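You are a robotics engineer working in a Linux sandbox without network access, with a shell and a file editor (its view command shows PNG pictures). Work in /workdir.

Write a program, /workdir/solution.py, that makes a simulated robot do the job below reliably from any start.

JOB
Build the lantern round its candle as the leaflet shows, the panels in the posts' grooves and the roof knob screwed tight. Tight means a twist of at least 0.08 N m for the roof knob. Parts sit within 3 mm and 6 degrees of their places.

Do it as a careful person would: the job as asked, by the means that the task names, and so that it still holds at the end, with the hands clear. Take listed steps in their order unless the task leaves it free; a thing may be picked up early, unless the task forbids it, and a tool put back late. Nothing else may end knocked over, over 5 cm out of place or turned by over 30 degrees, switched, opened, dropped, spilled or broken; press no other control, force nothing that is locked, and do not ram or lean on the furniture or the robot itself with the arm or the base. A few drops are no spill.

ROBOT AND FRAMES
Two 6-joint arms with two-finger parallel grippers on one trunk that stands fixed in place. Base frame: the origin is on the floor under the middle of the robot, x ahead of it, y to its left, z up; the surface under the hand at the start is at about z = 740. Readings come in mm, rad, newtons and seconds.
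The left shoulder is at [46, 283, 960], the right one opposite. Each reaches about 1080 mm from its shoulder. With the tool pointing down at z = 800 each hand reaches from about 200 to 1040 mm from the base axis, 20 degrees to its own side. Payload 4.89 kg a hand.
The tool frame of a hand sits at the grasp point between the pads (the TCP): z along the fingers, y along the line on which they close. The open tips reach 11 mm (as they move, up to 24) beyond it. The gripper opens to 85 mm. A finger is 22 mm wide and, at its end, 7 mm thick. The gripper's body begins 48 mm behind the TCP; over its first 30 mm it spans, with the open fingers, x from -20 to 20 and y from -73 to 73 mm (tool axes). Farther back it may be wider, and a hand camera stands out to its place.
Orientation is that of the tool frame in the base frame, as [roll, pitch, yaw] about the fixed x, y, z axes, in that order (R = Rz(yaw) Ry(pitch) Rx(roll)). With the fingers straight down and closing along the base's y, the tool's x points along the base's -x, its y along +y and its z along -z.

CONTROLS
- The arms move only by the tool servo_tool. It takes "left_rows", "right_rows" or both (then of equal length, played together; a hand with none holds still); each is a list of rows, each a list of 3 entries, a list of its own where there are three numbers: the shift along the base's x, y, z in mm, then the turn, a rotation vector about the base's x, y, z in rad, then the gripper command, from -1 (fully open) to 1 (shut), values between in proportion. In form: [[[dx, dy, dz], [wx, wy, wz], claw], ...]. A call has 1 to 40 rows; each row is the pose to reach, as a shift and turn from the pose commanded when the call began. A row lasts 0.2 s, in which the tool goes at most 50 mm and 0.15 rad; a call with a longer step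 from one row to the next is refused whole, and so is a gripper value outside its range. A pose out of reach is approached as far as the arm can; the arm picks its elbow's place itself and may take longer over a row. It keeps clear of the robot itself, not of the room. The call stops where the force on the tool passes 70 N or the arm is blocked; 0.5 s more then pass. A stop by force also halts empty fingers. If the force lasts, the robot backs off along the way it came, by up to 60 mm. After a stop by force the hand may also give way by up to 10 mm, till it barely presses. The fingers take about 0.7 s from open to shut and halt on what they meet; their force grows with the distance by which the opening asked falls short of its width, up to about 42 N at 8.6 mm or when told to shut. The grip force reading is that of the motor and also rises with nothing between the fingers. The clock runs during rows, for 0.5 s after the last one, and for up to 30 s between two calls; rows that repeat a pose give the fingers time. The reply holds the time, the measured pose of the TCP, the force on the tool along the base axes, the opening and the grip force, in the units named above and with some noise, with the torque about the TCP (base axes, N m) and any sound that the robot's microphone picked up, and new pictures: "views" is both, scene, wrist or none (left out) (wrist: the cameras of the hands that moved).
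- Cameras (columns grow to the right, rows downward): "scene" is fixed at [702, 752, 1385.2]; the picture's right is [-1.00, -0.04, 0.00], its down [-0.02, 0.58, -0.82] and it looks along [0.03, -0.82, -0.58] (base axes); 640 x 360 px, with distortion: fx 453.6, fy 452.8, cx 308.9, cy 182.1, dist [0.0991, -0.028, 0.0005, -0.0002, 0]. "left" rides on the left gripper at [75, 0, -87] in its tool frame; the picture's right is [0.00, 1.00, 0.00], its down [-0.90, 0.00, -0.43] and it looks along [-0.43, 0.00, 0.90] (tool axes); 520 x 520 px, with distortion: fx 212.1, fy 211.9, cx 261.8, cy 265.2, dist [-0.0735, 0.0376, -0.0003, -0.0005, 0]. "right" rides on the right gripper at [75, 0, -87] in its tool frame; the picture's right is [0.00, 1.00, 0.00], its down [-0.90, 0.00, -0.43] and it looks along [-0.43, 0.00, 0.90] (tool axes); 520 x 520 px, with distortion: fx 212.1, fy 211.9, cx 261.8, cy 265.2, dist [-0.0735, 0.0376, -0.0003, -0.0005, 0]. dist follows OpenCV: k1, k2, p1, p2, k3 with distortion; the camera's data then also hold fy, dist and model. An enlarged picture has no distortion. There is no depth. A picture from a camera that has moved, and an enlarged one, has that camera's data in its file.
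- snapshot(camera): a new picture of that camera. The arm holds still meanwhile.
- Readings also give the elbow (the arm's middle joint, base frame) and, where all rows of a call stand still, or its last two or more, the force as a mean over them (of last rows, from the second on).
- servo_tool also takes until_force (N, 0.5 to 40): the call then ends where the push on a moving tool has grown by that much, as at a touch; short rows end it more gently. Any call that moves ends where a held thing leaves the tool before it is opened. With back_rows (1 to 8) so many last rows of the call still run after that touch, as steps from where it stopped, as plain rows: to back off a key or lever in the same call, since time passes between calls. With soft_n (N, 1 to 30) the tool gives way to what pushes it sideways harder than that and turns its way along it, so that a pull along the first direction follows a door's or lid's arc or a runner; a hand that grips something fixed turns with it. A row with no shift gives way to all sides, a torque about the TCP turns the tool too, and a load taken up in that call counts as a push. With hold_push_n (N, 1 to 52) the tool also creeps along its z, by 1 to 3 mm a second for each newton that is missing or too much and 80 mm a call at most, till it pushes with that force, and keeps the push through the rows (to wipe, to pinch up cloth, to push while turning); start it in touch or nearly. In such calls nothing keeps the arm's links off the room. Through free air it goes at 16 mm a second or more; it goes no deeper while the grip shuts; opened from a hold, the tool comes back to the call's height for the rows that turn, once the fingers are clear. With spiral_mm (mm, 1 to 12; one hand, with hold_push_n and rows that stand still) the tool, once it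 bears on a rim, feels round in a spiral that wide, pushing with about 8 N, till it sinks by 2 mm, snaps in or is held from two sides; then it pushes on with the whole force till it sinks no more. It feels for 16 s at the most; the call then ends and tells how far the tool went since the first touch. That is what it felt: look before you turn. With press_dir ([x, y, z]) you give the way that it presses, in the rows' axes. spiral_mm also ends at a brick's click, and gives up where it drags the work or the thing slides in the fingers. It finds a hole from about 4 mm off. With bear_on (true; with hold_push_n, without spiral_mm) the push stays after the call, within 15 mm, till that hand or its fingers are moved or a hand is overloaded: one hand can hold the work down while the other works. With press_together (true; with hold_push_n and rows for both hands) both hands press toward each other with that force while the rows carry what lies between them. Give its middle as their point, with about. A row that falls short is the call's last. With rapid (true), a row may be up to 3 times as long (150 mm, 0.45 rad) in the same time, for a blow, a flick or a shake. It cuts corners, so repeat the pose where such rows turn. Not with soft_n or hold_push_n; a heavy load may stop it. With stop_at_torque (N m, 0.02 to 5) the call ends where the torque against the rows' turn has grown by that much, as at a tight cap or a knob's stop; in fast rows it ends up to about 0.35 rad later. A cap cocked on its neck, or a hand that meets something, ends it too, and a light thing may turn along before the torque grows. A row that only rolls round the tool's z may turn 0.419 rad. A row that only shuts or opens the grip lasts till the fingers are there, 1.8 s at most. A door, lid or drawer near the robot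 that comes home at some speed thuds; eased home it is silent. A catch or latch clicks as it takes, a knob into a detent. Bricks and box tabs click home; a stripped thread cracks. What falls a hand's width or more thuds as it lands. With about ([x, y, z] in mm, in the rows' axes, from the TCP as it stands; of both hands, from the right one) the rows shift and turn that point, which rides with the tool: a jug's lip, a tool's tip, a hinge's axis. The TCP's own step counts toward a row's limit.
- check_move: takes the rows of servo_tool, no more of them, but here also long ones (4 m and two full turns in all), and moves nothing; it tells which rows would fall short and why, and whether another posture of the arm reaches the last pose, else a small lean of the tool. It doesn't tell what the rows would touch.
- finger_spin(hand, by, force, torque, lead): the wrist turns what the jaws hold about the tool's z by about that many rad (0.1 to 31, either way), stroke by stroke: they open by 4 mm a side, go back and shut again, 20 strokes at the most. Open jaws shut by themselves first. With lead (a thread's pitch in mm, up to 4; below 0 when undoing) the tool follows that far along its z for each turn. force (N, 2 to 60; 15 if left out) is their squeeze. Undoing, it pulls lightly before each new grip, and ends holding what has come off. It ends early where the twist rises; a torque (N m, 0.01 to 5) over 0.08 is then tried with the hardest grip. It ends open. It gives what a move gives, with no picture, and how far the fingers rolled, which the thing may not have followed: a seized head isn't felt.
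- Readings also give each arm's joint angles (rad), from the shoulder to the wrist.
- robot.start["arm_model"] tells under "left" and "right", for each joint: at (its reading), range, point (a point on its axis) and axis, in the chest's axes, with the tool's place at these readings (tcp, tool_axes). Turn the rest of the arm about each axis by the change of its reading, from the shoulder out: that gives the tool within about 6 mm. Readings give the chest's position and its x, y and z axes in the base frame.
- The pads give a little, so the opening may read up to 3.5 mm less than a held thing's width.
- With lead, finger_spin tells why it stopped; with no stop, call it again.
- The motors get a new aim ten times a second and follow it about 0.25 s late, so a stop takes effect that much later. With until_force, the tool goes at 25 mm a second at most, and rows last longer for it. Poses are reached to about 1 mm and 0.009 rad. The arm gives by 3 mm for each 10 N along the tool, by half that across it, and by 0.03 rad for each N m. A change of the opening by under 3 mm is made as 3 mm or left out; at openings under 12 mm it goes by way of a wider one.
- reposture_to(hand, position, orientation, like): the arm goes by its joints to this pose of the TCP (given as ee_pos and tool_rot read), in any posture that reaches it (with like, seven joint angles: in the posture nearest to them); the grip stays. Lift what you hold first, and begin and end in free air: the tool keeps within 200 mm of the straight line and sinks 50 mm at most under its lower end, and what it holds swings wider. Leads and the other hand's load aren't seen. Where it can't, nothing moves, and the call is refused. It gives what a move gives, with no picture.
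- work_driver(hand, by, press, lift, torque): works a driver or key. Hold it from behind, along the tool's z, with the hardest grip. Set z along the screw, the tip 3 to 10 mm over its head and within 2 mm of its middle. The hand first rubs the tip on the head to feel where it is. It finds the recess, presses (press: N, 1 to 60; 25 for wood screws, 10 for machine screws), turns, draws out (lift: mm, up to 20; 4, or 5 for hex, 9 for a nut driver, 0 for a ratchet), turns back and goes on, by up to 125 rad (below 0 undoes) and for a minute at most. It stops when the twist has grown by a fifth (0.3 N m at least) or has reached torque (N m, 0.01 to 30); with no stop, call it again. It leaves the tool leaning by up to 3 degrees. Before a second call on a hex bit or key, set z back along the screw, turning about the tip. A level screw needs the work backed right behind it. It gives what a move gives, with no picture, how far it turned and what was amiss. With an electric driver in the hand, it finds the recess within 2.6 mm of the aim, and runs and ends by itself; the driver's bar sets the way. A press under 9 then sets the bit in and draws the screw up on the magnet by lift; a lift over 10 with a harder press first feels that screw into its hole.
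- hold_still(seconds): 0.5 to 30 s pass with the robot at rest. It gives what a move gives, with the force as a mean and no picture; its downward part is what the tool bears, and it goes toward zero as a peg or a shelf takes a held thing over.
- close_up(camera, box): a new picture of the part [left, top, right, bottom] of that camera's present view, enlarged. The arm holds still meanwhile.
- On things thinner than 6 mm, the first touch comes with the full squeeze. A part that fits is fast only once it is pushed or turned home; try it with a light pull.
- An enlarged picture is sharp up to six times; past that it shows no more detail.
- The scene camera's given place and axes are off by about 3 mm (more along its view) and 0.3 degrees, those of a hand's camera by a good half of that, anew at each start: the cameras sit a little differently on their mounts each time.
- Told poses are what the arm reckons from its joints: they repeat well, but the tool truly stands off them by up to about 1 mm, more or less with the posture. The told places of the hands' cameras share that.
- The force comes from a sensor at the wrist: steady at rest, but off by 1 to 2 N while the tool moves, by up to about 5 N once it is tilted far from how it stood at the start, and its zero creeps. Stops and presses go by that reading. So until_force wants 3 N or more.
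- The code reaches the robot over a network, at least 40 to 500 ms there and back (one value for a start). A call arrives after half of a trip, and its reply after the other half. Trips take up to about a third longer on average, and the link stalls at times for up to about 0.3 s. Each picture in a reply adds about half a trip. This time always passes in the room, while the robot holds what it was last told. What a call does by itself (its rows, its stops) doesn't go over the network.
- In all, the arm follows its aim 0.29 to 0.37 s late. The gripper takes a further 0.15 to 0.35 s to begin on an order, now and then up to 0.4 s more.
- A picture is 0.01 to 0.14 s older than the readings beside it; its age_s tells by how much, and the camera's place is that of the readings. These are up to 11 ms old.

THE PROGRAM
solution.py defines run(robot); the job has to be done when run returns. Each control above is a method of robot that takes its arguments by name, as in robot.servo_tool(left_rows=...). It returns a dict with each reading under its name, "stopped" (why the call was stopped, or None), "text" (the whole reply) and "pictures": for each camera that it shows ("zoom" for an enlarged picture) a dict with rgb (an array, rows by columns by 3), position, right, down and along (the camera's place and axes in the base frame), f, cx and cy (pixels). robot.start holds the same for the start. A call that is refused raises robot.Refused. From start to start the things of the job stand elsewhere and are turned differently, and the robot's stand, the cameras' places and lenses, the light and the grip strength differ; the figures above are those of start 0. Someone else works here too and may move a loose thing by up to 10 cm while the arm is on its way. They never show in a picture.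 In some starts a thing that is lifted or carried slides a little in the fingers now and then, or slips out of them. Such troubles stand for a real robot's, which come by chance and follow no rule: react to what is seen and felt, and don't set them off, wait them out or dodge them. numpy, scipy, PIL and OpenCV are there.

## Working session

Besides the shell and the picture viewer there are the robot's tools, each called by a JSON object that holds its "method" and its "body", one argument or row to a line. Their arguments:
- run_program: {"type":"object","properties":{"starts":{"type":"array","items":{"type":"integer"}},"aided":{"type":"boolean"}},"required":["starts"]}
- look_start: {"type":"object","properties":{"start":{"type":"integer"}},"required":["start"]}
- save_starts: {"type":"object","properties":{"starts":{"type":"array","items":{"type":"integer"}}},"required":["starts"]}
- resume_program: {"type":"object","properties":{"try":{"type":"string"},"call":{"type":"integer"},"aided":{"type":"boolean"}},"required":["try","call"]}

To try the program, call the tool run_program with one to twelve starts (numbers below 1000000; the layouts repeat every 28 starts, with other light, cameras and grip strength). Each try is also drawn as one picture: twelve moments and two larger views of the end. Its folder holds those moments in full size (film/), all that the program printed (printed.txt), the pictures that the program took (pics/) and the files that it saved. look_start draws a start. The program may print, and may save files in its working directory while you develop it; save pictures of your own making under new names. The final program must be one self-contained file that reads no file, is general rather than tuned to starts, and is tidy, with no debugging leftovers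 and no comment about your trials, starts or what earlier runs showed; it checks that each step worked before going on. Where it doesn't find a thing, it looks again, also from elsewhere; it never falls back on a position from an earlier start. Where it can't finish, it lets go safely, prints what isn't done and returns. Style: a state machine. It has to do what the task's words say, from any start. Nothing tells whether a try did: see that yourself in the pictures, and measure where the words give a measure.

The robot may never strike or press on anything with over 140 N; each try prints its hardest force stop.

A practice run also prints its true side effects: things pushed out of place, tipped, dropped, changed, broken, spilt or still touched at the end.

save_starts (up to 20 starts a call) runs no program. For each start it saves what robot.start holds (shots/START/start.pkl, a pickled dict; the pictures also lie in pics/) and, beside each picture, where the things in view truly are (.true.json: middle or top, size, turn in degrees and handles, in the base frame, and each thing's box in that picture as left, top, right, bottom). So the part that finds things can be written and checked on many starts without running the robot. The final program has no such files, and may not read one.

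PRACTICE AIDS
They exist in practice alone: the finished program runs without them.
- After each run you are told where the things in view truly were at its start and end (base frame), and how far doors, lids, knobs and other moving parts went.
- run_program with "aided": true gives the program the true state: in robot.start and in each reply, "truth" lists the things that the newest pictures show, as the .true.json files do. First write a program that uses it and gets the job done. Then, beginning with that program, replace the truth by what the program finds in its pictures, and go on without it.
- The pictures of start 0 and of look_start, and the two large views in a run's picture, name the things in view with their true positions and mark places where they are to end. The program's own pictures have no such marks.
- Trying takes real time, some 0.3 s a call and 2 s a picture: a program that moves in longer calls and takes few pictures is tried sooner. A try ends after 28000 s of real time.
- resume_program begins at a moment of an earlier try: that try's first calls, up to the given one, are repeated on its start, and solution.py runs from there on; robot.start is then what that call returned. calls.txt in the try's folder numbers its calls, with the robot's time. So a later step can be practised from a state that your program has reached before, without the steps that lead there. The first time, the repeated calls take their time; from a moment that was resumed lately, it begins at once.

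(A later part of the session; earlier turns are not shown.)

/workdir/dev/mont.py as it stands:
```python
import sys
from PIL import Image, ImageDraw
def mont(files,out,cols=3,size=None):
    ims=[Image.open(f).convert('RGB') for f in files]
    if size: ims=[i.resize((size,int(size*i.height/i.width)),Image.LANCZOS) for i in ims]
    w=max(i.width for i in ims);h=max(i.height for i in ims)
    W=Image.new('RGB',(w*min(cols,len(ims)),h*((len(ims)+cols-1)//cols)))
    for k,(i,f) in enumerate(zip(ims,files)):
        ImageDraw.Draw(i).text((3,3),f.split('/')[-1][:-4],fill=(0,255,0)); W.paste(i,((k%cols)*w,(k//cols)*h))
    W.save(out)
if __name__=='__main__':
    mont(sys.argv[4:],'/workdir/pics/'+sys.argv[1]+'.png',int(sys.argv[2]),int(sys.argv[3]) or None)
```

{"method": "run_program", "body": {
  "starts": [84,85,86,87,88,89,90,91,92,93,94,95],
  "aided": true
}}

```text
start 84: the program ran to its end; ended at 1235 s after 523 calls; force stops 0; side effects: none; picture: runs/023_start84/film.png
truly, at the start (base frame, mm): candle dish middle [868.0, -291.0, 757.0], turned -163.0 degrees; pillar candle middle [884.0, -463.0, 787.0], turned 74.0 degrees; corner post middle [852.0, 163.0, 823.0], turned -90.0 degrees; crossed panel middle [770.0, 300.0, 810.0], turned -90.0 degrees; corner post middle [852.0, 97.0, 823.0], turned -180.0 degrees; crossed panel middle [820.0, 300.0, 810.0], turned -90.0 degrees; corner post middle [918.0, 163.0, 823.0], turned 0.0 degrees; crossed panel middle [870.0, 300.0, 810.0], turned -90.0 degrees; corner post middle [918.0, 97.0, 823.0], turned -90.0 degrees; crossed panel middle [920.0, 300.0, 810.0], turned -90.0 degrees; top frame middle [718.0, 127.0, 758.0], turned -90.0 degrees; lantern roof middle [725.0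, -255.0, 792.0], turned -90.0 degrees; cupola dome middle [925.0, -370.0, 756.0], turned -168.0 degrees; roof knob middle [818.0, -466.0, 762.0], turned -101.0 degrees; lantern base middle [775.0, -65.0, 764.0], turned -90.0 degrees; lantern work board middle [785.0, -65.0, 754.0], turned -90.0 degrees
truly, at the end (base frame, mm): candle dish middle [775.0, -64.0, 781.0], turned -163.0 degrees; pillar candle middle [775.0, -64.0, 816.0], turned 74.0 degrees; corner post middle [717.0, -123.0, 831.0], turned 0.0 degrees; crossed panel middle [833.0, -65.0, 836.0], turned 90.0 degrees; corner post middle [717.0, -7.0, 831.0], turned -90.0 degrees; crossed panel middle [717.0, -65.0, 836.0], turned 90.0 degrees; corner post middle [833.0, -123.0, 831.0], turned 90.0 degrees; crossed panel middle [776.0, -123.0, 836.0], turned -180.0 degrees; corner post middle [833.0, -7.0, 831.0], turned 180.0 degrees; crossed panel middle [775.0, -7.0, 836.0], turned -180.0 degrees; top frame middle [775.0, -65.0, 904.0], turned -90.0 degrees; lantern roof middle [775.0, -65.0, 948.0], turned -89.0 degrees; cupola dome middle [776.0, -65.0, 974.0], turned -146.0 degrees; roof knob middle [775.0, -65.0, 994.0], turned -141.0 degrees
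The lantern is built and its knob is tight.
END 523 calls 170 pics t1235 r1960 built 15

start 85: the program ran to its end; ended at 1223 s after 509 calls; force stops 0; side effects: none; picture: runs/023_start85/film.png
truly, at the start (base frame, mm): candle dish middle [880.0, -215.0, 757.0], turned -90.0 degrees; pillar candle middle [923.0, -325.0, 787.0], turned 5.0 degrees; corner post middle [852.0, 163.0, 823.0], turned -90.0 degrees; crossed panel middle [770.0, 300.0, 810.0], turned -90.0 degrees; corner post middle [852.0, 97.0, 823.0], turned -180.0 degrees; crossed panel middle [820.0, 300.0, 810.0], turned -90.0 degrees; corner post middle [918.0, 163.0, 823.0], turned 0.0 degrees; crossed panel middle [870.0, 300.0, 810.0], turned -90.0 degrees; corner post middle [918.0, 97.0, 823.0], turned -90.0 degrees; crossed panel middle [920.0, 300.0, 810.0], turned -90.0 degrees; top frame middle [718.0, 127.0, 758.0], turned -90.0 degrees; lantern roof middle [725.0, -255.0, 792.0], turned -90.0 degrees; cupola dome middle [701.0, -400.0, 756.0], turned 73.0 degrees; roof knob middle [773.0, -462.0, 762.0], turned 72.0 degrees; lantern base middle [775.0, -65.0, 764.0], turned -90.0 degrees
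truly, at the end (base frame, mm): candle dish middle [775.0, -64.0, 781.0], turned -90.0 degrees; pillar candle middle [775.0, -64.0, 816.0], turned 6.0 degrees; corner post middle [717.0, -123.0, 831.0], turned 0.0 degrees; crossed panel middle [833.0, -65.0, 836.0], turned 90.0 degrees; corner post middle [717.0, -7.0, 831.0], turned -90.0 degrees; crossed panel middle [775.0, -7.0, 836.0], turned -180.0 degrees; corner post middle [833.0, -123.0, 831.0], turned 90.0 degrees; crossed panel middle [717.0, -65.0, 836.0], turned 90.0 degrees; corner post middle [833.0, -7.0, 831.0], turned -179.0 degrees; crossed panel middle [775.0, -123.0, 836.0], turned -180.0 degrees; top frame middle [775.0, -65.0, 904.0], turned -90.0 degrees; lantern roof middle [775.0, -65.0, 948.0], turned -89.0 degrees; cupola dome middle [774.0, -66.0, 974.0], turned 95.0 degrees; roof knob middle [775.0, -65.0, 994.0], turned 15.0 degrees
The lantern is built and its knob is tight.
END 509 calls 164 pics t1223 r1973 built 15

start 86: the program ran to its end; ended at 1358 s after 673 calls; force stops 0; side effects: none; picture: runs/023_start86/film.png
truly, at the start (base frame, mm): candle dish middle [891.0, -262.0, 757.0], turned -164.0 degrees; pillar candle middle [914.0, -359.0, 787.0], turned 176.0 degrees; corner post middle [852.0, 163.0, 823.0], turned -90.0 degrees; crossed panel middle [770.0, 300.0, 810.0], turned -90.0 degrees; corner post middle [852.0, 97.0, 823.0], turned -180.0 degrees; crossed panel middle [820.0, 300.0, 810.0], turned -90.0 degrees; corner post middle [918.0, 163.0, 823.0], turned 0.0 degrees; crossed panel middle [870.0, 300.0, 810.0], turned -90.0 degrees; corner post middle [918.0, 97.0, 823.0], turned -90.0 degrees; crossed panel middle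 [920.0, 300.0, 810.0], turned -90.0 degrees; top frame middle [718.0, 127.0, 758.0], turned -90.0 degrees; lantern roof middle [725.0, -255.0, 792.0], turned -90.0 degrees; cupola dome middle [935.0, -440.0, 756.0], turned 40.0 degrees; roof knob middle [746.0, -444.0, 762.0], turned -65.0 degrees
truly, at the end (base frame, mm): candle dish middle [775.0, -64.0, 781.0], turned -83.0 degrees; pillar candle middle [775.0, -65.0, 816.0], turned 175.0 degrees; corner post middle [717.0, -123.0, 831.0], turned 0.0 degrees; crossed panel middle [717.0, -66.0, 836.0], turned 90.0 degrees; corner post middle [717.0, -7.0, 831.0], turned -90.0 degrees; crossed panel middle [775.0, -123.0, 836.0], turned -180.0 degrees; corner post middle [833.0, -123.0, 831.0], turned 90.0 degrees; crossed panel middle [776.0, -7.0, 836.0], turned -180.0 degrees; corner post middle [833.0, -7.0, 831.0], turned -180.0 degrees; crossed panel middle [833.0, -65.0, 836.0], turned -90.0 degrees; top frame middle [775.0, -65.0, 904.0], turned -90.0 degrees; lantern roof middle [775.0, -65.0, 948.0], turned -90.0 degrees; cupola dome middle [774.0, -65.0, 974.0], turned 60.0 degrees; roof knob middle [775.0, -65.0, 994.0], turned -106.0 degrees
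Trouble: the post does not go in
The lantern is built and its knob is tight.
END 673 calls 211 pics t1358 r2332 built 15

start 87: the program ran to its end; ended at 1209 s after 508 calls; force stops 0; side effects: none; picture: runs/023_start87/film.png
truly, at the start (base frame, mm): candle dish middle [930.0, -165.0, 757.0], turned -90.0 degrees; pillar candle middle [930.0, -255.0, 787.0], turned -90.0 degrees; corner post middle [902.0, 213.0, 823.0], turned -90.0 degrees; crossed panel middle [820.0, 350.0, 810.0], turned -90.0 degrees; corner post middle [902.0, 147.0, 823.0], turned -180.0 degrees; crossed panel middle [870.0, 350.0, 810.0], turned -90.0 degrees; corner post middle [968.0, 213.0, 823.0], turned 0.0 degrees; crossed panel middle [920.0, 350.0, 810.0], turned -90.0 degrees; corner post middle [968.0, 147.0, 823.0], turned -90.0 degrees; crossed panel middle [970.0, 350.0, 810.0], turned -90.0 degrees; top frame middle [768.0, 177.0, 758.0], turned -90.0 degrees; lantern roof middle [775.0, -205.0, 792.0], turned -90.0 degrees; cupola dome middle [906.0, -351.0, 756.0], turned 81.0 degrees; roof knob middle [832.0, -426.0, 762.0], turned -154.0 degrees; lantern base middle [825.0, -15.0, 764.0], turned -90.0 degrees
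truly, at the end (base frame, mm): candle dish middle [825.0, -15.0, 781.0], turned -11.0 degrees; pillar candle middle [826.0, -15.0, 816.0], turned -90.0 degrees; corner post middle [767.0, 43.0, 831.0], turned -90.0 degrees; crossed panel middle [883.0, -15.0, 836.0], turned -90.0 degrees; corner post middle [883.0, -73.0, 831.0], turned 90.0 degrees; crossed panel middle [825.0, 43.0, 836.0], turned -180.0 degrees; corner post middle [767.0, -73.0, 831.0], turned 0.0 degrees; crossed panel middle [767.0, -15.0, 836.0], turned 90.0 degrees; corner post middle [883.0, 43.0, 831.0], turned 179.0 degrees; crossed panel middle [825.0, -73.0, 836.0], turned 0.0 degrees; top frame middle [825.0, -15.0, 904.0], turned -90.0 degrees; lantern roof middle [825.0, -15.0, 948.0], turned -89.0 degrees; cupola dome middle [825.0, -15.0, 974.0], turned 82.0 degrees; roof knob middle [825.0, -15.0, 994.0], turned 153.0 degrees
The lantern is built and its knob is tight.
END 508 calls 164 pics t1209 r1971 built 15

start 88: the program ran to its end; ended at 1137 s after 508 calls; force stops 0; side effects: none; picture: runs/023_start88/film.png
truly, at the start (base frame, mm): candle dish middle [880.0, -215.0, 757.0], turned -90.0 degrees; pillar candle middle [902.0, -314.0, 787.0], turned -179.0 degrees; corner post middle [852.0, 163.0, 823.0], turned -90.0 degrees; crossed panel middle [770.0, 300.0, 810.0], turned -90.0 degrees; corner post middle [852.0, 97.0, 823.0], turned -180.0 degrees; crossed panel middle [820.0, 300.0, 810.0], turned -90.0 degrees; corner post middle [918.0, 163.0, 823.0], turned 0.0 degrees; crossed panel middle [870.0, 300.0, 810.0], turned -90.0 degrees; corner post middle [918.0, 97.0, 823.0], turned -90.0 degrees; crossed panel middle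 [920.0, 300.0, 810.0], turned -90.0 degrees; top frame middle [718.0, 127.0, 758.0], turned -90.0 degrees; lantern roof middle [725.0, -255.0, 792.0], turned -90.0 degrees; cupola dome middle [900.0, -427.0, 756.0], turned -70.0 degrees; roof knob middle [728.0, -364.0, 762.0], turned -83.0 degrees; lantern base middle [775.0, -65.0, 764.0], turned -90.0 degrees
truly, at the end (base frame, mm): candle dish middle [775.0, -65.0, 781.0], turned -11.0 degrees; pillar candle middle [775.0, -64.0, 816.0], turned -179.0 degrees; corner post middle [833.0, -7.0, 831.0], turned 180.0 degrees; crossed panel middle [717.0, -65.0, 836.0], turned 90.0 degrees; corner post middle [717.0, -123.0, 831.0], turned 0.0 degrees; crossed panel middle [775.0, -123.0, 836.0], turned -180.0 degrees; corner post middle [833.0, -123.0, 831.0], turned 90.0 degrees; crossed panel middle [775.0, -7.0, 836.0], turned -180.0 degrees; corner post middle [717.0, -7.0, 831.0], turned -90.0 degrees; crossed panel middle [833.0, -65.0, 836.0], turned -90.0 degrees; top frame middle [775.0, -65.0, 904.0], turned -90.0 degrees; lantern roof middle [775.0, -65.0, 948.0], turned -89.0 degrees; cupola dome middle [776.0, -65.0, 974.0], turned -49.0 degrees; roof knob middle [775.0, -65.0, 994.0], turned -117.0 degrees
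The lantern is built and its knob is tight.
END 508 calls 164 pics t1137 r1886 built 15

start 89: the program ran to its end; ended at 1391 s after 701 calls; force stops 0; side effects: none; picture: runs/023_start89/film.png
truly, at the start (base frame, mm): candle dish middle [975.0, -311.0, 754.0], turned 62.0 degrees; pillar candle middle [718.0, -319.0, 787.0], turned 11.0 degrees; corner post middle [852.0, 263.0, 823.0], turned -90.0 degrees; crossed panel middle [770.0, 400.0, 810.0], turned -90.0 degrees; corner post middle [852.0, 197.0, 823.0], turned 180.0 degrees; crossed panel middle [820.0, 400.0, 810.0], turned -90.0 degrees; corner post middle [918.0, 263.0, 823.0], turned 0.0 degrees; crossed panel middle [870.0, 400.0, 810.0], turned -90.0 degrees; corner post middle [918.0, 197.0, 823.0], turned -90.0 degrees; crossed panel middle [920.0, 400.0, 810.0], turned -90.0 degrees; top frame middle [718.0, 227.0, 758.0], turned -90.0 degrees; lantern roof middle [725.0, -155.0, 792.0], turned -90.0 degrees; cupola dome middle [841.0, -217.0, 756.0], turned -5.0 degrees; roof knob middle [755.0, -379.0, 762.0], turned -136.0 degrees; lantern work board middle [785.0, 35.0, 754.0], turned -90.0 degrees; lantern base middle [775.0, 35.0, 764.0], turned -90.0 degrees
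truly, at the end (base frame, mm): candle dish middle [775.0, 35.0, 781.0], turned 63.0 degrees; pillar candle middle [775.0, 35.0, 816.0], turned 11.0 degrees; corner post middle [717.0, 93.0, 831.0], turned -90.0 degrees; crossed panel middle [717.0, 35.0, 836.0], turned 90.0 degrees; corner post middle [833.0, -23.0, 831.0], turned 90.0 degrees; crossed panel middle [775.0, -23.0, 836.0], turned -180.0 degrees; corner post middle [717.0, -23.0, 831.0], turned 0.0 degrees; crossed panel middle [775.0, 93.0, 836.0], turned -180.0 degrees; corner post middle [833.0, 93.0, 831.0], turned 179.0 degrees; crossed panel middle [833.0, 36.0, 836.0], turned 90.0 degrees; top frame middle [775.0, 35.0, 904.0], turned -90.0 degrees; lantern roof middle [776.0, 35.0, 948.0], turned -90.0 degrees; cupola dome middle [775.0, 36.0, 974.0], turned -25.0 degrees; roof knob middle [776.0, 35.0, 994.0], turned 177.0 degrees
Trouble: the dish does not go in
The lantern is built and its knob is tight.
END 701 calls 227 pics t1391 r2306 built 15

start 90: the program ran to its end; ended at 1187 s after 547 calls; force stops 0; side effects: none; picture: runs/023_start90/film.png
truly, at the start (base frame, mm): candle dish middle [924.0, -171.0, 757.0], turned 127.0 degrees; pillar candle middle [804.0, -276.0, 787.0], turned -65.0 degrees; corner post middle [852.0, 263.0, 823.0], turned -90.0 degrees; crossed panel middle [770.0, 400.0, 810.0], turned -90.0 degrees; corner post middle [852.0, 197.0, 823.0], turned -180.0 degrees; crossed panel middle [820.0, 400.0, 810.0], turned -90.0 degrees; corner post middle [918.0, 263.0, 823.0], turned 0.0 degrees; crossed panel middle [870.0, 400.0, 810.0], turned -90.0 degrees; corner post middle [918.0, 197.0, 823.0], turned -90.0 degrees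; crossed panel middle [920.0, 400.0, 810.0], turned -90.0 degrees; top frame middle [718.0, 227.0, 758.0], turned -90.0 degrees; lantern roof middle [725.0, -155.0, 792.0], turned -90.0 degrees; cupola dome middle [780.0, -376.0, 756.0], turned 52.0 degrees; roof knob middle [935.0, -276.0, 762.0], turned 1.0 degrees; lantern base middle [775.0, 35.0, 764.0], turned -90.0 degrees; lantern work board middle [785.0, 35.0, 754.0], turned -90.0 degrees
truly, at the end (base frame, mm): candle dish middle [775.0, 35.0, 781.0], turned 110.0 degrees; pillar candle middle [774.0, 35.0, 816.0], turned 17.0 degrees; corner post middle [717.0, 93.0, 831.0], turned -89.0 degrees; crossed panel middle [717.0, 35.0, 836.0], turned 90.0 degrees; corner post middle [833.0, -23.0, 831.0], turned 90.0 degrees; crossed panel middle [775.0, -23.0, 836.0], turned -180.0 degrees; corner post middle [717.0, -23.0, 831.0], turned 0.0 degrees; crossed panel middle [775.0, 93.0, 836.0], turned -180.0 degrees; corner post middle [833.0, 93.0, 831.0], turned 180.0 degrees; crossed panel middle [833.0, 35.0, 836.0], turned 90.0 degrees; top frame middle [775.0, 35.0, 904.0], turned -90.0 degrees; lantern roof middle [775.0, 35.0, 948.0], turned -89.0 degrees; cupola dome middle [776.0, 35.0, 974.0], turned 54.0 degrees; roof knob middle [775.0, 35.0, 994.0], turned -132.0 degrees
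Trouble: the dome has left the fingers
The lantern is built and its knob is tight.
END 547 calls 181 pics t1187 r1969 built 15

start 91: the program ran to its end; ended at 1103 s after 516 calls; force stops 0; side effects: none; picture: runs/023_start91/film.png
truly, at the start (base frame, mm): candle dish middle [953.0, -438.0, 757.0], turned 95.0 degrees; pillar candle middle [907.0, -586.0, 787.0], turned 67.0 degrees; corner post middle [852.0, 63.0, 823.0], turned -90.0 degrees; crossed panel middle [770.0, 200.0, 810.0], turned -90.0 degrees; corner post middle [852.0, -3.0, 823.0], turned -180.0 degrees; crossed panel middle [820.0, 200.0, 810.0], turned -90.0 degrees; corner post middle [918.0, 63.0, 823.0], turned 0.0 degrees; crossed panel middle [870.0, 200.0, 810.0], turned -90.0 degrees; corner post middle [918.0, -3.0, 823.0], turned -90.0 degrees; crossed panel middle [920.0, 200.0, 810.0], turned -90.0 degrees; top frame middle [718.0, 27.0, 758.0], turned -90.0 degrees; lantern roof middle [725.0, -355.0, 792.0], turned -90.0 degrees; cupola dome middle [850.0, -407.0, 756.0], turned 55.0 degrees; roof knob middle [829.0, -588.0, 762.0], turned -167.0 degrees; lantern base middle [775.0, -165.0, 764.0], turned -90.0 degrees; lantern work board middle [785.0, -165.0, 754.0], turned -90.0 degrees
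truly, at the end (base frame, mm): candle dish middle [775.0, -164.0, 781.0], turned 95.0 degrees; corner post middle [833.0, -107.0, 831.0], turned -179.0 degrees; crossed panel middle [833.0, -165.0, 836.0], turned -90.0 degrees; corner post middle [833.0, -223.0, 831.0], turned 90.0 degrees; crossed panel middle [775.0, -223.0, 836.0], turned -180.0 degrees; corner post middle [717.0, -107.0, 831.0], turned -90.0 degrees; crossed panel middle [717.0, -166.0, 836.0], turned -90.0 degrees; corner post middle [717.0, -223.0, 831.0], turned 0.0 degrees; crossed panel middle [776.0, -107.0, 836.0], turned 0.0 degrees; top frame middle [775.0, -165.0, 904.0], turned -90.0 degrees; lantern roof middle [775.0, -165.0, 948.0], turned -89.0 degrees; cupola dome middle [776.0, -165.0, 974.0], turned 74.0 degrees; roof knob middle [775.0, -165.0, 994.0], turned 137.0 degrees
The lantern is built and its knob is tight.
END 516 calls 171 pics t1103 r1893 built 15

start 92: the program ran to its end; ended at 1075 s after 505 calls; force stops 0; side effects: none; picture: runs/023_start92/film.png
truly, at the start (base frame, mm): candle dish middle [880.0, -215.0, 757.0], turned -90.0 degrees; pillar candle middle [916.0, -317.0, 787.0], turned -131.0 degrees; corner post middle [852.0, 163.0, 823.0], turned -90.0 degrees; crossed panel middle [770.0, 300.0, 810.0], turned -90.0 degrees; corner post middle [852.0, 97.0, 823.0], turned -180.0 degrees; crossed panel middle [820.0, 300.0, 810.0], turned -90.0 degrees; corner post middle [918.0, 163.0, 823.0], turned 0.0 degrees; crossed panel middle [870.0, 300.0, 810.0], turned -90.0 degrees; corner post middle [918.0, 97.0, 823.0], turned -90.0 degrees; crossed panel middle [920.0, 300.0, 810.0], turned -90.0 degrees; top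 frame middle [718.0, 127.0, 758.0], turned -90.0 degrees; lantern roof middle [725.0, -255.0, 792.0], turned -90.0 degrees; cupola dome middle [710.0, -424.0, 756.0], turned 147.0 degrees; roof knob middle [848.0, -490.0, 762.0], turned 117.0 degrees; lantern base middle [775.0, -65.0, 764.0], turned -90.0 degrees; lantern work board middle [785.0, -65.0, 754.0], turned -90.0 degrees
truly, at the end (base frame, mm): candle dish middle [774.0, -65.0, 781.0], turned -90.0 degrees; pillar candle middle [774.0, -64.0, 816.0], turned -132.0 degrees; corner post middle [717.0, -123.0, 831.0], turned 0.0 degrees; crossed panel middle [833.0, -65.0, 836.0], turned 90.0 degrees; corner post middle [717.0, -7.0, 831.0], turned -89.0 degrees; crossed panel middle [775.0, -7.0, 836.0], turned -180.0 degrees; corner post middle [833.0, -123.0, 831.0], turned 90.0 degrees; crossed panel middle [717.0, -65.0, 836.0], turned 90.0 degrees; corner post middle [833.0, -7.0, 831.0], turned 180.0 degrees; crossed panel middle [776.0, -123.0, 836.0], turned -180.0 degrees; top frame middle [775.0, -65.0, 904.0], turned -90.0 degrees; lantern roof middle [775.0, -65.0, 948.0], turned -89.0 degrees; cupola dome middle [775.0, -65.0, 974.0], turned 168.0 degrees; roof knob middle [775.0, -65.0, 994.0], turned 73.0 degrees
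The lantern is built and its knob is tight.
END 505 calls 163 pics t1075 r1818 built 15

start 93: the program ran to its end; ended at 1209 s after 552 calls; force stops 0; side effects: none; picture: runs/023_start93/film.png
truly, at the start (base frame, mm): candle dish middle [880.0, -215.0, 757.0], turned -90.0 degrees; pillar candle middle [798.0, -479.0, 787.0], turned 115.0 degrees; corner post middle [852.0, 163.0, 823.0], turned -90.0 degrees; crossed panel middle [770.0, 300.0, 810.0], turned -90.0 degrees; corner post middle [852.0, 97.0, 823.0], turned -180.0 degrees; crossed panel middle [820.0, 300.0, 810.0], turned -90.0 degrees; corner post middle [918.0, 163.0, 823.0], turned 0.0 degrees; crossed panel middle [870.0, 300.0, 810.0], turned -90.0 degrees; corner post middle [918.0, 97.0, 823.0], turned -90.0 degrees; crossed panel middle [920.0, 300.0, 810.0], turned -90.0 degrees; top frame middle [718.0, 127.0, 758.0], turned -90.0 degrees; lantern roof middle [725.0, -255.0, 792.0], turned -90.0 degrees; cupola dome middle [880.0, -427.0, 756.0], turned -94.0 degrees; roof knob middle [739.0, -362.0, 762.0], turned -25.0 degrees; lantern base middle [775.0, -65.0, 764.0], turned -90.0 degrees; lantern work board middle [785.0, -65.0, 754.0], turned -90.0 degrees
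truly, at the end (base frame, mm): candle dish middle [775.0, -64.0, 781.0], turned -90.0 degrees; corner post middle [717.0, -123.0, 831.0], turned 0.0 degrees; crossed panel middle [775.0, -7.0, 836.0], turned -180.0 degrees; corner post middle [717.0, -7.0, 831.0], turned -90.0 degrees; crossed panel middle [717.0, -65.0, 836.0], turned 90.0 degrees; corner post middle [833.0, -123.0, 831.0], turned 90.0 degrees; crossed panel middle [775.0, -123.0, 836.0], turned -180.0 degrees; corner post middle [833.0, -7.0, 831.0], turned -179.0 degrees; crossed panel middle [833.0, -65.0, 836.0], turned 90.0 degrees; top frame middle [775.0, -65.0, 904.0], turned -90.0 degrees; lantern roof middle [775.0, -65.0, 948.0], turned -90.0 degrees; cupola dome middle [775.0, -65.0, 974.0], turned -73.0 degrees; roof knob middle [775.0, -65.0, 994.0], turned -85.0 degrees
The lantern is built and its knob is tight.
END 552 calls 180 pics t1209 r2057 built 15

start 94: the program ran to its end; ended at 1096 s after 508 calls; force stops 0; side effects: none; picture: runs/023_start94/film.png
truly, at the start (base frame, mm): candle dish middle [968.0, -237.0, 755.0], turned 145.0 degrees; pillar candle middle [880.0, -205.0, 787.0], turned -90.0 degrees; corner post middle [852.0, 263.0, 823.0], turned -90.0 degrees; crossed panel middle [770.0, 400.0, 810.0], turned -90.0 degrees; corner post middle [852.0, 197.0, 823.0], turned -180.0 degrees; crossed panel middle [820.0, 400.0, 810.0], turned -90.0 degrees; corner post middle [918.0, 263.0, 823.0], turned 0.0 degrees; crossed panel middle [870.0, 400.0, 810.0], turned -90.0 degrees; corner post middle [918.0, 197.0, 823.0], turned -90.0 degrees; crossed panel middle [920.0, 400.0, 810.0], turned -90.0 degrees; top frame middle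 [718.0, 227.0, 758.0], turned -90.0 degrees; lantern roof middle [725.0, -155.0, 792.0], turned -90.0 degrees; cupola dome middle [746.0, -388.0, 756.0], turned 162.0 degrees; roof knob middle [823.0, -336.0, 762.0], turned 63.0 degrees; lantern base middle [775.0, 35.0, 764.0], turned -90.0 degrees; lantern work board middle [785.0, 35.0, 754.0], turned -90.0 degrees
truly, at the end (base frame, mm): candle dish middle [775.0, 35.0, 781.0], turned 127.0 degrees; pillar candle middle [776.0, 35.0, 816.0], turned -90.0 degrees; corner post middle [717.0, 93.0, 831.0], turned -90.0 degrees; crossed panel middle [775.0, 93.0, 836.0], turned -180.0 degrees; corner post middle [833.0, -23.0, 831.0], turned 90.0 degrees; crossed panel middle [717.0, 35.0, 836.0], turned 90.0 degrees; corner post middle [717.0, -23.0, 831.0], turned 0.0 degrees; crossed panel middle [775.0, -23.0, 836.0], turned -180.0 degrees; corner post middle [833.0, 93.0, 831.0], turned 180.0 degrees; crossed panel middle [833.0, 35.0, 836.0], turned 90.0 degrees; top frame middle [775.0, 35.0, 904.0], turned -90.0 degrees; lantern roof middle [775.0, 34.0, 948.0], turned -90.0 degrees; cupola dome middle [775.0, 34.0, 974.0], turned -178.0 degrees; roof knob middle [775.0, 34.0, 994.0], turned 27.0 degrees
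The lantern is built and its knob is tight.
END 508 calls 163 pics t1096 r1925 built 15

start 95: the program ran to its end; ended at 1097 s after 509 calls; force stops 0; side effects: none; picture: runs/023_start95/film.png
truly, at the start (base frame, mm): candle dish middle [858.0, -184.0, 757.0], turned 116.0 degrees; pillar candle middle [708.0, -278.0, 787.0], turned 16.0 degrees; corner post middle [852.0, 263.0, 823.0], turned -90.0 degrees; crossed panel middle [770.0, 400.0, 810.0], turned -90.0 degrees; corner post middle [852.0, 197.0, 823.0], turned -180.0 degrees; crossed panel middle [820.0, 400.0, 810.0], turned -90.0 degrees; corner post middle [918.0, 263.0, 823.0], turned 0.0 degrees; crossed panel middle [870.0, 400.0, 810.0], turned -90.0 degrees; corner post middle [918.0, 197.0, 823.0], turned -90.0 degrees; crossed panel middle [920.0, 400.0, 810.0], turned -90.0 degrees; top frame middle [718.0, 227.0, 758.0], turned -90.0 degrees; lantern roof middle [725.0, -155.0, 792.0], turned -90.0 degrees; cupola dome middle [823.0, -405.0, 756.0], turned -106.0 degrees; roof knob middle [851.0, -318.0, 762.0], turned 11.0 degrees; lantern base middle [775.0, 35.0, 764.0], turned -90.0 degrees
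truly, at the end (base frame, mm): candle dish middle [775.0, 35.0, 781.0], turned 116.0 degrees; pillar candle middle [775.0, 35.0, 816.0], turned 17.0 degrees; corner post middle [833.0, 93.0, 831.0], turned -179.0 degrees; crossed panel middle [717.0, 35.0, 836.0], turned 90.0 degrees; corner post middle [833.0, -23.0, 831.0], turned 90.0 degrees; crossed panel middle [775.0, -23.0, 836.0], turned -180.0 degrees; corner post middle [717.0, -23.0, 831.0], turned 0.0 degrees; crossed panel middle [776.0, 93.0, 836.0], turned -180.0 degrees; corner post middle [717.0, 93.0, 831.0], turned -90.0 degrees; crossed panel middle [833.0, 35.0, 836.0], turned 90.0 degrees; top frame middle [775.0, 35.0, 904.0], turned -90.0 degrees; lantern roof middle [775.0, 35.0, 948.0], turned -89.0 degrees; cupola dome middle [775.0, 34.0, 974.0], turned -85.0 degrees; roof knob middle [775.0, 35.0, 994.0], turned -22.0 degrees
The lantern is built and its knob is tight.
END 509 calls 164 pics t1096 r1883 built 15
```

```bash
cd /workdir; cp solution.py /tmp/good_023.py; python3 dev/st4.py '023*' | cut -c1-700; n=$(grep -n "does not go in" runs/023_start86/log.txt | cut -d: -f1); head -$n runs/023_start86/log.txt | tac | awk '{print} /^=====/{exit}' | tac | grep -v '>>' | cut -c1-170 | head -64
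```

```text
023_start84 |can <p041:c2 0.83>0.95 r1> |pos <p067:c2 0.77>0.88 r0> |pan <p085:c2 0.59>0.71 r0> |pan <e114:c2 0.79>0.87 r0> |roo <e150:c2 0.68>0.74 r0>
023_start85 |can <p042:c2 0.77>0.88 r0> <b043:c2 0.82>0.89 r1> |pan <p086:c2 0.79>0.87 r0> |pan <p110:c2 0.84>0.90 r0> |top <p134:c2 0.82>0.97 r0> |roo <p142:c2 0.69>0.76 r0> |kno <b159:c2 0.67>0.76 r0> snd1.2
023_start86 |can <b042:c1 0.81>0.87 r1> |pos <p067:c2 0.83>0.92 r1> snd-1.4 P17 P17 P18 P18 P18 P17 P18 P16 P17 P18 P18 P18 P18 P17 P18 P18 P18 P18 P18 P17 P16 P17 RECOVER P17 P18 P17 P17 P16 P17 P18 |pan <p118:c2 0.87>0.95 r0> <b119:c2 0.66>0.84 r1> snd1.5 <s120:c2 0.75>0.87 r2> <e124:c1 0.82>0.88 r3> |pan <b143:c2 0.88>0.96 r0> |pan <e160:c2 0.75>0.83 r2> L2.1 |top <p166:c2 0.91>0.98 r0>
023_start87 |can <p042:c2 0.83>0.95 r1> |pos <p077:c2 0.85>0.91 r0> |pan <b099:c2 0.82>0.97 r0> snd6.1 <s100:c1 0.85>0.96 r3>
023_start88 |can <p042:c2 0.76>0.88 r1> |pan <p110:c2 0.87>0.93 r0> |pan <e128:c1 0.77>0.87 r0> |top <p134:c2 0.79>0.96 r0> |roo <p142:c0 0.68>0.68 r0>
023_start89 |dis P5 P5 P5 P5 P4 <e041:c1 0.66>0.92 r5> P5 <e042:c1 0.79>0.92 r3> P5 P6 P6 P6 P6 P6 P6 P6 P6 P6 P6 P6 P6 P6 P6 P6 RECOVER |can <p068:c2 0.77>0.95 r1> |pos snd3.1 |pos <b095:c2 0.86>0.94 r1> L1.7 |pan <b137:c2 0.68>0.96 r0> |pan P125 <e152:c1 0.67>0.76 r6> L3.1 <l156:c1 0.71>0.87 r5> L3.8 <l157:c3 0.76>0.89 r7> L3.1 <l158:c3 0.70>0.87 r7> L3.4 |pan <b184:c2 0.73>0.94 r0> |top P4 <e198:c2 0.54>0.98 r0>
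023_start90 |can <p049:c2 0.77>0.92 r1> <b050:c2 0.48>0.82 r0> |pan <b106:c2 0.85>0.97 r0> <e111:c2 0.82>0.89 r0> |pan <e123:c1 0.80>0.88 r0> |dom RECOVER
023_start91 |can <p045:c2 0.67>0.91 r0> |pan <e110:c1 0.83>0.91 r0> |top <p141:c2 0.91>0.99 r0> |dom <p157:c2 0.92>0.98 r0>
023_start92 |can <p041:c1 0.86>0.92 r0> |pos <p049:c2 0.75>0.81 r0> <b050:c2 0.73>0.81 r0> |pos <b068:c2 0.86>0.95 r0> |pan <b098:c2 0.81>0.96 r0> |top <b134:c3 0.53>0.96 r1> <e135:c3 0.52>0.97 r1>
023_start93 |can <p043:c2 0.41>0.85 r0> |pos <p079:c2 0.87>0.94 r1> snd-1.0 P16 P16 |pan <p090:c2 0.72>0.80 r0> |pan <p102:c2 0.63>0.91 r0> PUT_BACK |pan <e118:c1 0.78>0.88 r0> |pan <p124:c2 0.76>0.82 r0> |top P4 <e151:c2 0.47>0.97 r0> |roo <p158:c2 0.71>0.77 r0> |dom <e168:c2 0.89>0.95 r1>
023_start94 |can <p041:c2 0.69>0.94 r1> |pan <e112:c2 0.88>0.94 r0> <e114:c1 0.87>0.93 r0> |pan <b122:c2 0.91>0.97 r0>
023_start95 |can <p042:c2 0.81>0.90 r1> |pan <e092:c1 0.79>0.86 r1> |pan <e104:c2 0.84>0.91 r0> |pan <e115:c2 0.79>0.91 r1>
==================== post left [851.5  99.8 886.6] yaw -90 lean 10 -> [715.4  -5.9 894.6] yaw -0 lean 10
[157 t290 r560] view_seat
    v063 lantern 0.84 n3 d[-0.49 -0.19  0.  ] r[0.  0.  0.1] at [774.91 -64.15 749.  ] y-0.1 t[0. 0.]
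[160 t295 r566] sight
    v064 post 0.88 n3 d[0.89 0.43 0.  ] r[-0. -0. -0.] at [852.33  98.19 753.  ] y179.7 t[0. 0.]
    v064 top 0.97 n3 d[0.   0.03 0.  ] r[0. 0. 0.] at [852.33  98.22 753.  ] y179.8 t[0. 0.]
    v064 top 0.83 n3 d[0.07 0.03 0.  ] r[0.  0.  0.1] at [852.4   98.22 753.  ] y-90.2 t[0. 0.]
    v064 top 0.65 n3 d[0.07 0.05 0.  ] r[0.  0.  0.1] at [852.4   98.24 753.  ] y-0.2 t[0. 0.]
    v064 top 0.80 n3 d[0.   0.05 0.  ] r[0. 0. 0.] at [852.33  98.24 753.  ] y89.8 t[0. 0.]
[163 t299 r571] pick
    v066 post 0.88 n3 d[ 0.03 -0.4   0.  ] r[0.  0.  0.2] at [852.36  97.79 753.  ] y179.9 t[0. 0.]
    v066 top 0.95 n3 d[0.05 0.09 0.  ] r[ 0. -0. -0.] at [852.41  97.88 753.  ] y179.9 t[0. 0.]
    v066 top 0.88 n3 d[0.08 0.11 0.  ] r[-0.  0.  0.] at [852.44  97.9  753.  ] y-90.0 t[0. 0.]
    v066 top 0.81 n3 d[0.08 0.1  0.  ] r[-0.   0.   0.1] at [852.44  97.89 753.  ] y0.0 t[0. 0.]
    v066 top 0.85 n3 d[0.05 0.08 0.  ] r[-0.  0.  0.] at [852.41  97.87 753.  ] y90.0 t[0. 0.]
    v067 post 0.83 n3 d[ 0.03 -0.41  0.  ] r[-0.1  0.   0. ] at [852.37  97.46 781.27] y179.9 t[0.  0.1]
    v067 post 0.85 n3 d[ 0.13 -0.69  0.  ] r[-1.4  0.   0. ] at [852.47  94.53 781.3 ] y179.9 t[0.  1.3]
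    v067 post 0.92 n4 d[ 0.15 -2.37 11.36] r[ 0.6 -0.  -0. ] at [852.5   96.98 779.84] y179.9 t[ 0.  -0.6]
    v067 post 0.86 n4 d[ 0.21 -3.43 10.58] r[ 1. -0.  0.] at [852.56  96.74 779.07] y179.9 t[ 0. -1.]
        TRUE post [852.0, 97.0, 851.0] yaw -180.0 tilt 0 | off [-0.7  0.9  1.2] -0.0 mine tilt 0.7
[171 t313 r583] bring
    v068 post 0.97 n3 d[-0.03 -0.08  0.  ] r[0.  0.2 0. ] at [716.18  -6.39 819.24] y-90.3 t[0.2 0. ]
    v068 lantern 0.88 n3 d[ 0.2   0.57 -0.  ] r[ 0.   0.  -0.3] at [774.76 -63.92 749.  ] y-0.4 t[0. 0.]
        TRUE post [715.0, -7.0, 891.0] yaw -90.0 tilt 1 | off [-1.7 -0.6  1.9] 0.2 mine tilt 0.3
[174 t319 r594] sound
      feel 35.1 free rel [ 6.59  0.28 22.94] y0.2 t[-0.2 -0.1] F[-0.7  0.6 -0.9] T[-0.09 -0.11 -0.01]
      feel 22.0 STOP rel [ 6.29  0.85 16.55] y0.2 t[-0.2 -0.3] F[-0.8  0.1  0.4] T[-0.01 -0.13  0.01]
    v069 post 0.90 n3 d[-0.98  0.07  0.  ] r[-0.  -0.2  0. ] at [717.2  -11.84 788.38] y-90.3 t[-0.4  0.2]
    v069 post 0.89 n3 d[-0.9   0.07  0.  ] r[-0.  -0.2 -0. ] at [717.23 -11.84 788.38] y-90.3 t[-0.4  0.2]
    v069 post 0.89 n3 d[-1.53  0.07  0.  ] r[-0.  -0.5 -0. ] at [717.26 -11.84 788.4 ] y-90.3 t[-0.7  0.2]
        TRUE post [716.0, -13.0, 858.0] yaw -90.0 tilt 1 | off [-0.5 -1.4 -0.4] 0.2 mine tilt 0.4
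[179 t328 r612] enter
      feel 6.1 free rel [-0.21  0.32 20.96] y0.1 t[0. 0.] F[-1.1 -0.1 -1.1] T[ 0.02 -0.18  0.01]
    v070 post 0.93 n3 d[-0.91 -0.03 -0.  ] r[-0.  -0.5  0. ] at [717.61  -5.65 781.83] y-90.3 t[-0.4  0. ]
    v070 post 0.93 n3 d[-0.9  -0.02  0.  ] r[-0.  -0.5 -0. ] at [717.66  -5.65 781.83] y-90.3 t[-0.5  0. ]
    v070 post 0.93 n3 d[-0.97 -0.02  0.  ] r[-0.  -0.5 -0. ] at [717.66  -5.65 781.83] y-90.3 t[-0.5  0. ]
    v070 lantern 0.70 n3 d[0.98 0.87 0.  ] r[ 0.   0.  -0.8] at [774.95 -63.83 749.  ] y-1.2 t[0. 0.]
    v070 lantern 0.70 n3 d[1.03 0.93 0.  ] r[ 0.   0.  -0.8] at [774.94 -63.81 749.  ] y-1.2 t[0. 0.]
        TRUE post [716.0, -6.0, 852.0] yaw -90.0 tilt 1 | off [-1.1 -0.5  0.1] 0.3 mine tilt 0.5
      feel 9.5 STOP rel [ 1.34 -0.39 16.78] y-0.2 t[-0.1  0. ] F[-1.2 -0.3 -0.3] T[-0.08 -0.21 -0.01]
    v071 post 0.94 n3 d[-0.08  0.    0.  ] r[-0. -0. -0.] at [718.32  -3.73 781.88] y-91.4 t[-0.  0.]
    v071 post 0.94 n3 d[-0.08  0.    0.  ] r[-0. -0. -0.] at [718.32  -3.73 781.88] y-91.4 t[-0.  0.]
    v071 post 0.95 n3 d[-0.08  0.    0.  ] r[-0. -0.  0.] at [718.32  -3.73 781.88] y-91.4 t[-0.  0.]
    v071 lantern 0.70 n3 d[-0.3  -0.17  0.  ] r[0.  0.  0.2] at [774.81 -63.85 749.  ] y-1.0 t[0. 0.]
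    v071 lantern 0.71 n3 d[-0.89 -1.04  0.  ] r[0.  0.  0.8] at [774.91 -64.04 749.  ] y-0.3 t[0. 0.]
        TRUE post [718.0, -5.0, 852.0] yaw -91.0 tilt 0 | off [-0.5 -1.2  0.1] 0.4 mine tilt 0.1
      feel 9.5 STOP rel [ 1.03  0.04 16.88] y-0.4 t[-0.2 -0. ] F[-1.  -0.6 -0.6] T[-0.09 -0.18  0.01]
      feel 0.1 free rel [ 0.19  0.28 20.98] y0.1 t[0.3 0.1] F[-1.1  0.2 -1.1] T[-0.01 -0.16 -0.03]
    v072 post 0.95 n3 d[ 0.02 -0.01  0.  ] r[0. 0. 0.] at [717.99  -5.   781.84] y-90.9 t[ 0.2 -0.4]
    v072 post 0.95 n3 d[ 0.02 -0.01  0.  ] r[0. 0. 0.] at [717.99  -5.   781.84] y-90.9 t[ 0.2 -0.4]
    v072 post 0.95 n3 d[ 0.02 -0.01  0.  ] r[0. 0. 0.] at [717.99  -5.   781.84] y-90.9 t[ 0.2 -0.4]
    v072 lantern 0.68 n3 d[0.41 0.37 0.  ] r[ 0.   0.  -0.2] at [774.97 -63.72 749.  ] y-1.3 t[0. 0.]
    v072 lantern 0.69 n3 d[ 0.3   0.31 -0.  ] r[ 0.   0.  -0.2] at [774.91 -63.74 749.  ] y-1.2 t[0. 0.]
        TRUE post [718.0, -6.0, 852.0] yaw -91.0 tilt 0 | off [-0.2 -0.5  0.1] -0.0 mine tilt 0.3
        TRUE post [833.0, -123.0, 831.0] yaw 90.0 tilt 0 | off [ 1.6 -0.   0. ] 1.7 mine tilt 0.0
      feel 9.5 STOP rel [-0.26  0.25 17.61] y-0.1 t[0.3 0.1] F[-0.7  0.3 -0.2] T[-0.03 -0.13  0.  ]
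    v073 post 0.95 n3 d[-0.05  0.01  0.  ] r[-0. -0.  0.] at [718.43  -3.74 781.72] y-91.4 t[ 0.1 -0.4]
    v073 post 0.95 n3 d[-0.05  0.01  0.  ] r[-0. -0. -0.] at [718.43  -3.74 781.72] y-91.4 t[ 0.1 -0.4]
    v073 post 0.95 n3 d[-0.05  0.01  0.  ] r[-0. -0.  0.] at [718.43  -3.74 781.72] y-91.4 t[ 0.1 -0.4]
    v073 lantern 0.67 n3 d[-0.15  0.14  0.  ] r[0. 0. 0.] at [774.85 -63.56 749.  ] y-1.2 t[0. 0.]
    v073 lantern 0.68 n3 d[-0.36 -0.11  0.  ] r[0.  0.  0.2] at [774.82 -63.63 749.  ] y-1.1 t[0. 0.]
        TRUE dish [775.0, -65.0, 781.0] yaw -83.0 tilt 0 | off [ 0.8 -1.5 -0.5] 0.0 mine tilt 0.0
        TRUE candle [775.0, -65.0, 816.0] yaw 175.0 tilt 0 | off [ 0.4 -1.2 -1. ] 0.0 mine tilt 0.0
        TRUE post [718.0, -5.0, 852.0] yaw -91.0 tilt 0 | off [-0.7 -0.6  0.2] 0.4 mine tilt 0.3
```

```bash
cd /workdir; python3 dev/mont.py m1 2 780 runs/023_start86/v068.jpg runs/023_start86/v070.jpg runs/023_start89/v039.jpg runs/023_start89/v046.jpg;  n=$(grep -n "does not go in" runs/023_start89/log.txt | cut -d: -f1); head -$n runs/023_start89/log.txt | tac | awk '{print} /^=====/{exit}' | tac | grep -v '>>' | cut -c1-170 | awk '/feel 9|TRUE dish|^\[/{print;next} {k=$1 $2; if(k!=p)print; p=k}' | head -64
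```

```text
==================== dish right [ 977.4 -309.8  775.8] yaw -0 lean 7 -> [771.2  34.9 802.3] yaw -0 lean 20
[45 t87 r319] view_seat
    v030 lantern 0.93 n3 d[2.18 1.11 0.  ] r[0.  0.  0.1] at [776.03  35.97 749.  ] y0.0 t[0. 0.]
[47 t106 r323] sight
    v031 dish 0.97 n5 d[ 0.25 -0.48 -0.28] r[ 0.   0.1 -0. ] at [ 973.73 -310.26  745.89] y-0.0 t[12.7  0. ]
[50 t110 r328] pick
    v033 dish 0.93 n5 d[-0.43  0.22 -0.3 ] r[-0.   0.4  0. ] at [ 973.27 -310.04  745.83] y-0.0 t[12.9  0. ]
    v034 dish 0.87 n3 d[0.27 0.41 0.  ] r[ 0.   0.1 -0. ] at [ 973.64 -309.68  759.47] y-0.1 t[13.   0.1]
        TRUE dish [975.0, -310.0, 768.0] yaw 63.0 tilt 13 | off [-0.5 -0.5  0.2] 0.0 mine tilt 13.2
[58 t121 r341] bring
    v035 dish 0.84 n3 d[-0.03  0.01 -0.  ] r[0. 0. 0.] at [775.57  36.06 818.68] y-0.2 t[0.  0.2]
    v035 lantern 0.98 n3 d[-0.33  0.06  0.  ] r[ 0.  0. -0.] at [775.7   36.03 749.  ] y-0.0 t[0. 0.]
        TRUE dish [775.0, 35.0, 827.0] yaw 62.0 tilt 0 | off [-0.7 -0.9 -0.3] 0.0 mine tilt 0.2
[61 t129 r354] enter
      feel 36.9 free rel [0.24 0.15 8.86] y-0.0 t[0.1 0.2] F[ 1.6 -0.3 -1.9] T[0.02 0.09 0.01]
    v036 dish 0.87 n3 d[ 0.05 -0.    0.  ] r[-0.  -0.1  0. ] at [776.02  36.01 782.15] y-0.2 t[-0.   0.2]
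    v036 lantern 0.77 n3 d[ 1.64 -0.28  0.  ] r[0. 0. 0.] at [777.35  35.75 749.  ] y0.0 t[0. 0.]
        TRUE dish [775.0, 35.0, 790.0] yaw 62.0 tilt 0 | off [-1.  -1.1 -0.5] 0.0 mine tilt 0.2
        TRUE base [775.0, 35.0, 764.0] yaw -90.0 tilt 0 | off [-2.3 -0.7  0. ] -0.0 mine tilt 0.0
      feel 0.1 free rel [-0.05 -0.14  8.9 ] y-0.0 t[0.  0.2] F[ 1.  -0.4 -1.6] T[0.02 0.05 0.01]
      feel 9.5 STOP rel [-0.35 -0.14  4.8 ] y-0.0 t[0.  0.2] F[ 1.4 -0.6 -1. ] T[0.06 0.13 0.05]
    v037 dish 0.87 n3 d[-0.16  0.    0.  ] r[-0. -2. -0.] at [777.92  35.6  782.66] y-0.2 t[-2.   0.2]
    v037 lantern 0.79 n3 d[-0.35 -0.49  0.  ] r[ 0.  0. -0.] at [777.    35.25 749.  ] y-0.0 t[0. 0.]
        TRUE dish [777.0, 35.0, 791.0] yaw 62.0 tilt 2 | off [-0.5 -0.5 -0.1] 0.0 mine tilt 2.0
        TRUE base [775.0, 35.0, 764.0] yaw -90.0 tilt 0 | off [-2.  -0.3  0. ] 0.0 mine tilt 0.0
      feel 0.1 free rel [0.15 0.61 9.34] y-0.1 t[-0.5 -0.3] F[ 0.9 -0.1 -1.6] T[ 0.01  0.03 -0.03]
      feel 9.5 STOP rel [-0.15  0.04  5.24] y-0.1 t[-0.5 -0.4] F[ 0.1 -0.2 -0.8] T[0.09 0.02 0.01]
    v038 dish 0.88 n3 d[-0.02 -0.   -0.  ] r[ 0.  -0.2  0. ] at [777.33  35.18 782.33] y0.3 t[-0.   0.1]
    v038 lantern 0.74 n3 d[0.32 1.2  0.  ] r[0. 0. 0.] at [777.33  36.46 749.  ] y-0.0 t[0. 0.]
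        TRUE dish [776.0, 34.0, 790.0] yaw 63.0 tilt 0 | off [-1.1 -1.2 -0.8] 0.0 mine tilt 0.2
      feel 0.1 free rel [0.42 0.22 9.11] y0.4 t[0.2 0.1] F[ 0.9 -0.6 -1.4] T[0.05 0.03 0.02]
      feel 9.5 STOP rel [0.12 0.02 5.31] y0.4 t[0.2 0.1] F[ 0.  -0.3 -1.7] T[ 0.01 -0.04  0.02]
    v039 dish 0.88 n3 d[-0.02  0.    0.  ] r[ 0.  -0.3 -0. ] at [777.59  36.17 782.5 ] y0.3 t[-0.3  0.1]
    v039 lantern 0.82 n3 d[-0.05 -0.28  0.  ] r[0. 0. 0.] at [777.27  36.18 749.  ] y-0.0 t[0. 0.]
        TRUE dish [777.0, 35.0, 790.0] yaw 63.0 tilt 0 | off [-0.6 -1.4 -1. ] 0.0 mine tilt 0.2
      feel 0.1 free rel [0.24 0.25 9.4 ] y0.4 t[-0.1  0.1] F[ 0.7 -0.8 -1.9] T[0.08 0.   0.01]
      feel 9.5 STOP rel [0.14 0.15 5.4 ] y0.4 t[-0.1  0.1] F[ 0.8 -0.6 -1.1] T[0.07 0.04 0.03]
    v040 dish 0.89 n3 d[-0.02 -0.    0.  ] r[ 0.  -0.1  0. ] at [777.6   36.17 782.4 ] y0.3 t[-0.4  0.1]
    v040 lantern 0.76 n3 d[0.14 0.07 0.  ] r[0. 0. 0.] at [777.41  36.26 749.  ] y0.0 t[0. 0.]
      feel 0.1 free rel [ 0.16 -0.11  9.3 ] y0.3 t[-0.2  0.1] F[ 0.7 -0.6 -1.4] T[0.05 0.02 0.01]
      feel 9.5 STOP rel [-0.64 -0.01  3.5 ] y0.3 t[-0.2  0.1] F[ 1.7 -1.  -1.3] T[0.12 0.15 0.04]
    v041 dish 0.66 n3 d[0.65 0.24 0.  ] r[ 0.  -2.7 -0. ] at [779.42  36.91 782.46] y0.3 t[-3.1  0.1]
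    v041 lantern 0.75 n3 d[0.04 0.09 0.  ] r[ 0.  0. -0.] at [777.45  36.35 749.  ] y-0.0 t[0. 0.]
        TRUE dish [777.0, 36.0, 790.0] yaw 63.0 tilt 5 | off [-1.1 -0.8 -0.8] 0.0 mine tilt 4.8
      feel 0.2 free rel [ 0.22 -0.44  9.51] y-0.1 t[-0.1  0.3] F[ 1.  -0.5 -1.4] T[0.04 0.08 0.02]
      feel 9.5 STOP rel [-0.08 -0.44  4.51] y-0.1 t[-0.1  0.3] F[ 1.  -0.7 -1.6] T[0.07 0.07 0.03]
    v042 dish 0.79 n3 d[ 0.21  0.13 -0.  ] r[-0.  -2.1 -0. ] at [778.41  36.53 782.28] y-0.1 t[-2.2  0.3]
    v042 lantern 0.80 n3 d[-0.8  -0.95  0.  ] r[ 0.  0. -0.] at [776.65  35.39 749.  ] y-0.0 t[0. 0.]
        TRUE dish [777.0, 35.0, 791.0] yaw 62.0 tilt 3 | off [-0.9 -1.3  0.3] 0.0 mine tilt 3.2
      feel 9.5 STOP rel [0.39 0.75 4.71] y-0.1 t[-0.  0.] F[ 0.4 -0.4 -0.6] T[0.06 0.09 0.01]
    v043 dish 0.90 n3 d[0.02 0.04 0.  ] r[-0.  -0.2  0. ] at [776.55  35.83 782.21] y-0.1 t[-0.3  0. ]
    v043 lantern 0.60 n3 d[1.49 0.06 0.  ] r[0. 0. 0.] at [778.14  35.45 749.  ] y-0.0 t[0. 0.]
        TRUE dish [775.0, 35.0, 791.0] yaw 62.0 tilt 1 | off [-1.4 -0.8  0.3] 0.0 mine tilt 0.2
        TRUE base [775.0, 35.0, 764.0] yaw -90.0 tilt 0 | off [-7.7  0.8  0. ] 0.0 mine tilt 0.0
      feel 0.1 free rel [-0.3  -1.03  8.9 ] y-0.1 t[-0.2  0. ] F[ 0.9  0.1 -1.7] T[-0.01  0.07 -0.01]
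      feel 9.5 STOP rel [-0.2  -0.93  6.  ] y-0.1 t[-0.2  0. ] F[ 0.3 -0.1  0.1] T[-0.04  0.02  0.01]
    v044 dish 0.89 n3 d[-0.02 -0.02 -0.  ] r[-0. -0. -0.] at [782.86  34.55 781.52] y-0.2 t[-0.3  0. ]
    v044 lantern 0.65 n3 d[1.74 0.47 0.  ] r[0. 0. 0.] at [784.4   34.65 749.  ] y-0.0 t[0. 0.]
        TRUE dish [782.0, 34.0, 790.0] yaw 62.0 tilt 1 | off [-0.7 -0.6 -0.1] 0.0 mine tilt 0.2
        TRUE base [775.0, 35.0, 764.0] yaw -90.0 tilt 0 | off [-13.    1.7   0. ] 0.0 mine tilt 0.0
      feel 9.5 STOP rel [-1.25  0.98  6.01] y-0.1 t[-0.2  0. ] F[ 0.1  0.1 -0.5] T[-0.03 -0.03  0.02]
    v045 dish 0.89 n3 d[-0.03  0.    0.  ] r[-0. -0.  0.] at [787.93  33.77 781.92] y-0.2 t[-0.3  0. ]
    v045 lantern 0.75 n3 d[ 1.86 -0.49  0.  ] r[0. 0. 0.] at [789.84  32.77 749.  ] y-0.0 t[0. 0.]
        TRUE dish [787.0, 33.0, 790.0] yaw 62.0 tilt 1 | off [-1.  -0.8 -0.4] 0.0 mine tilt 0.2
```

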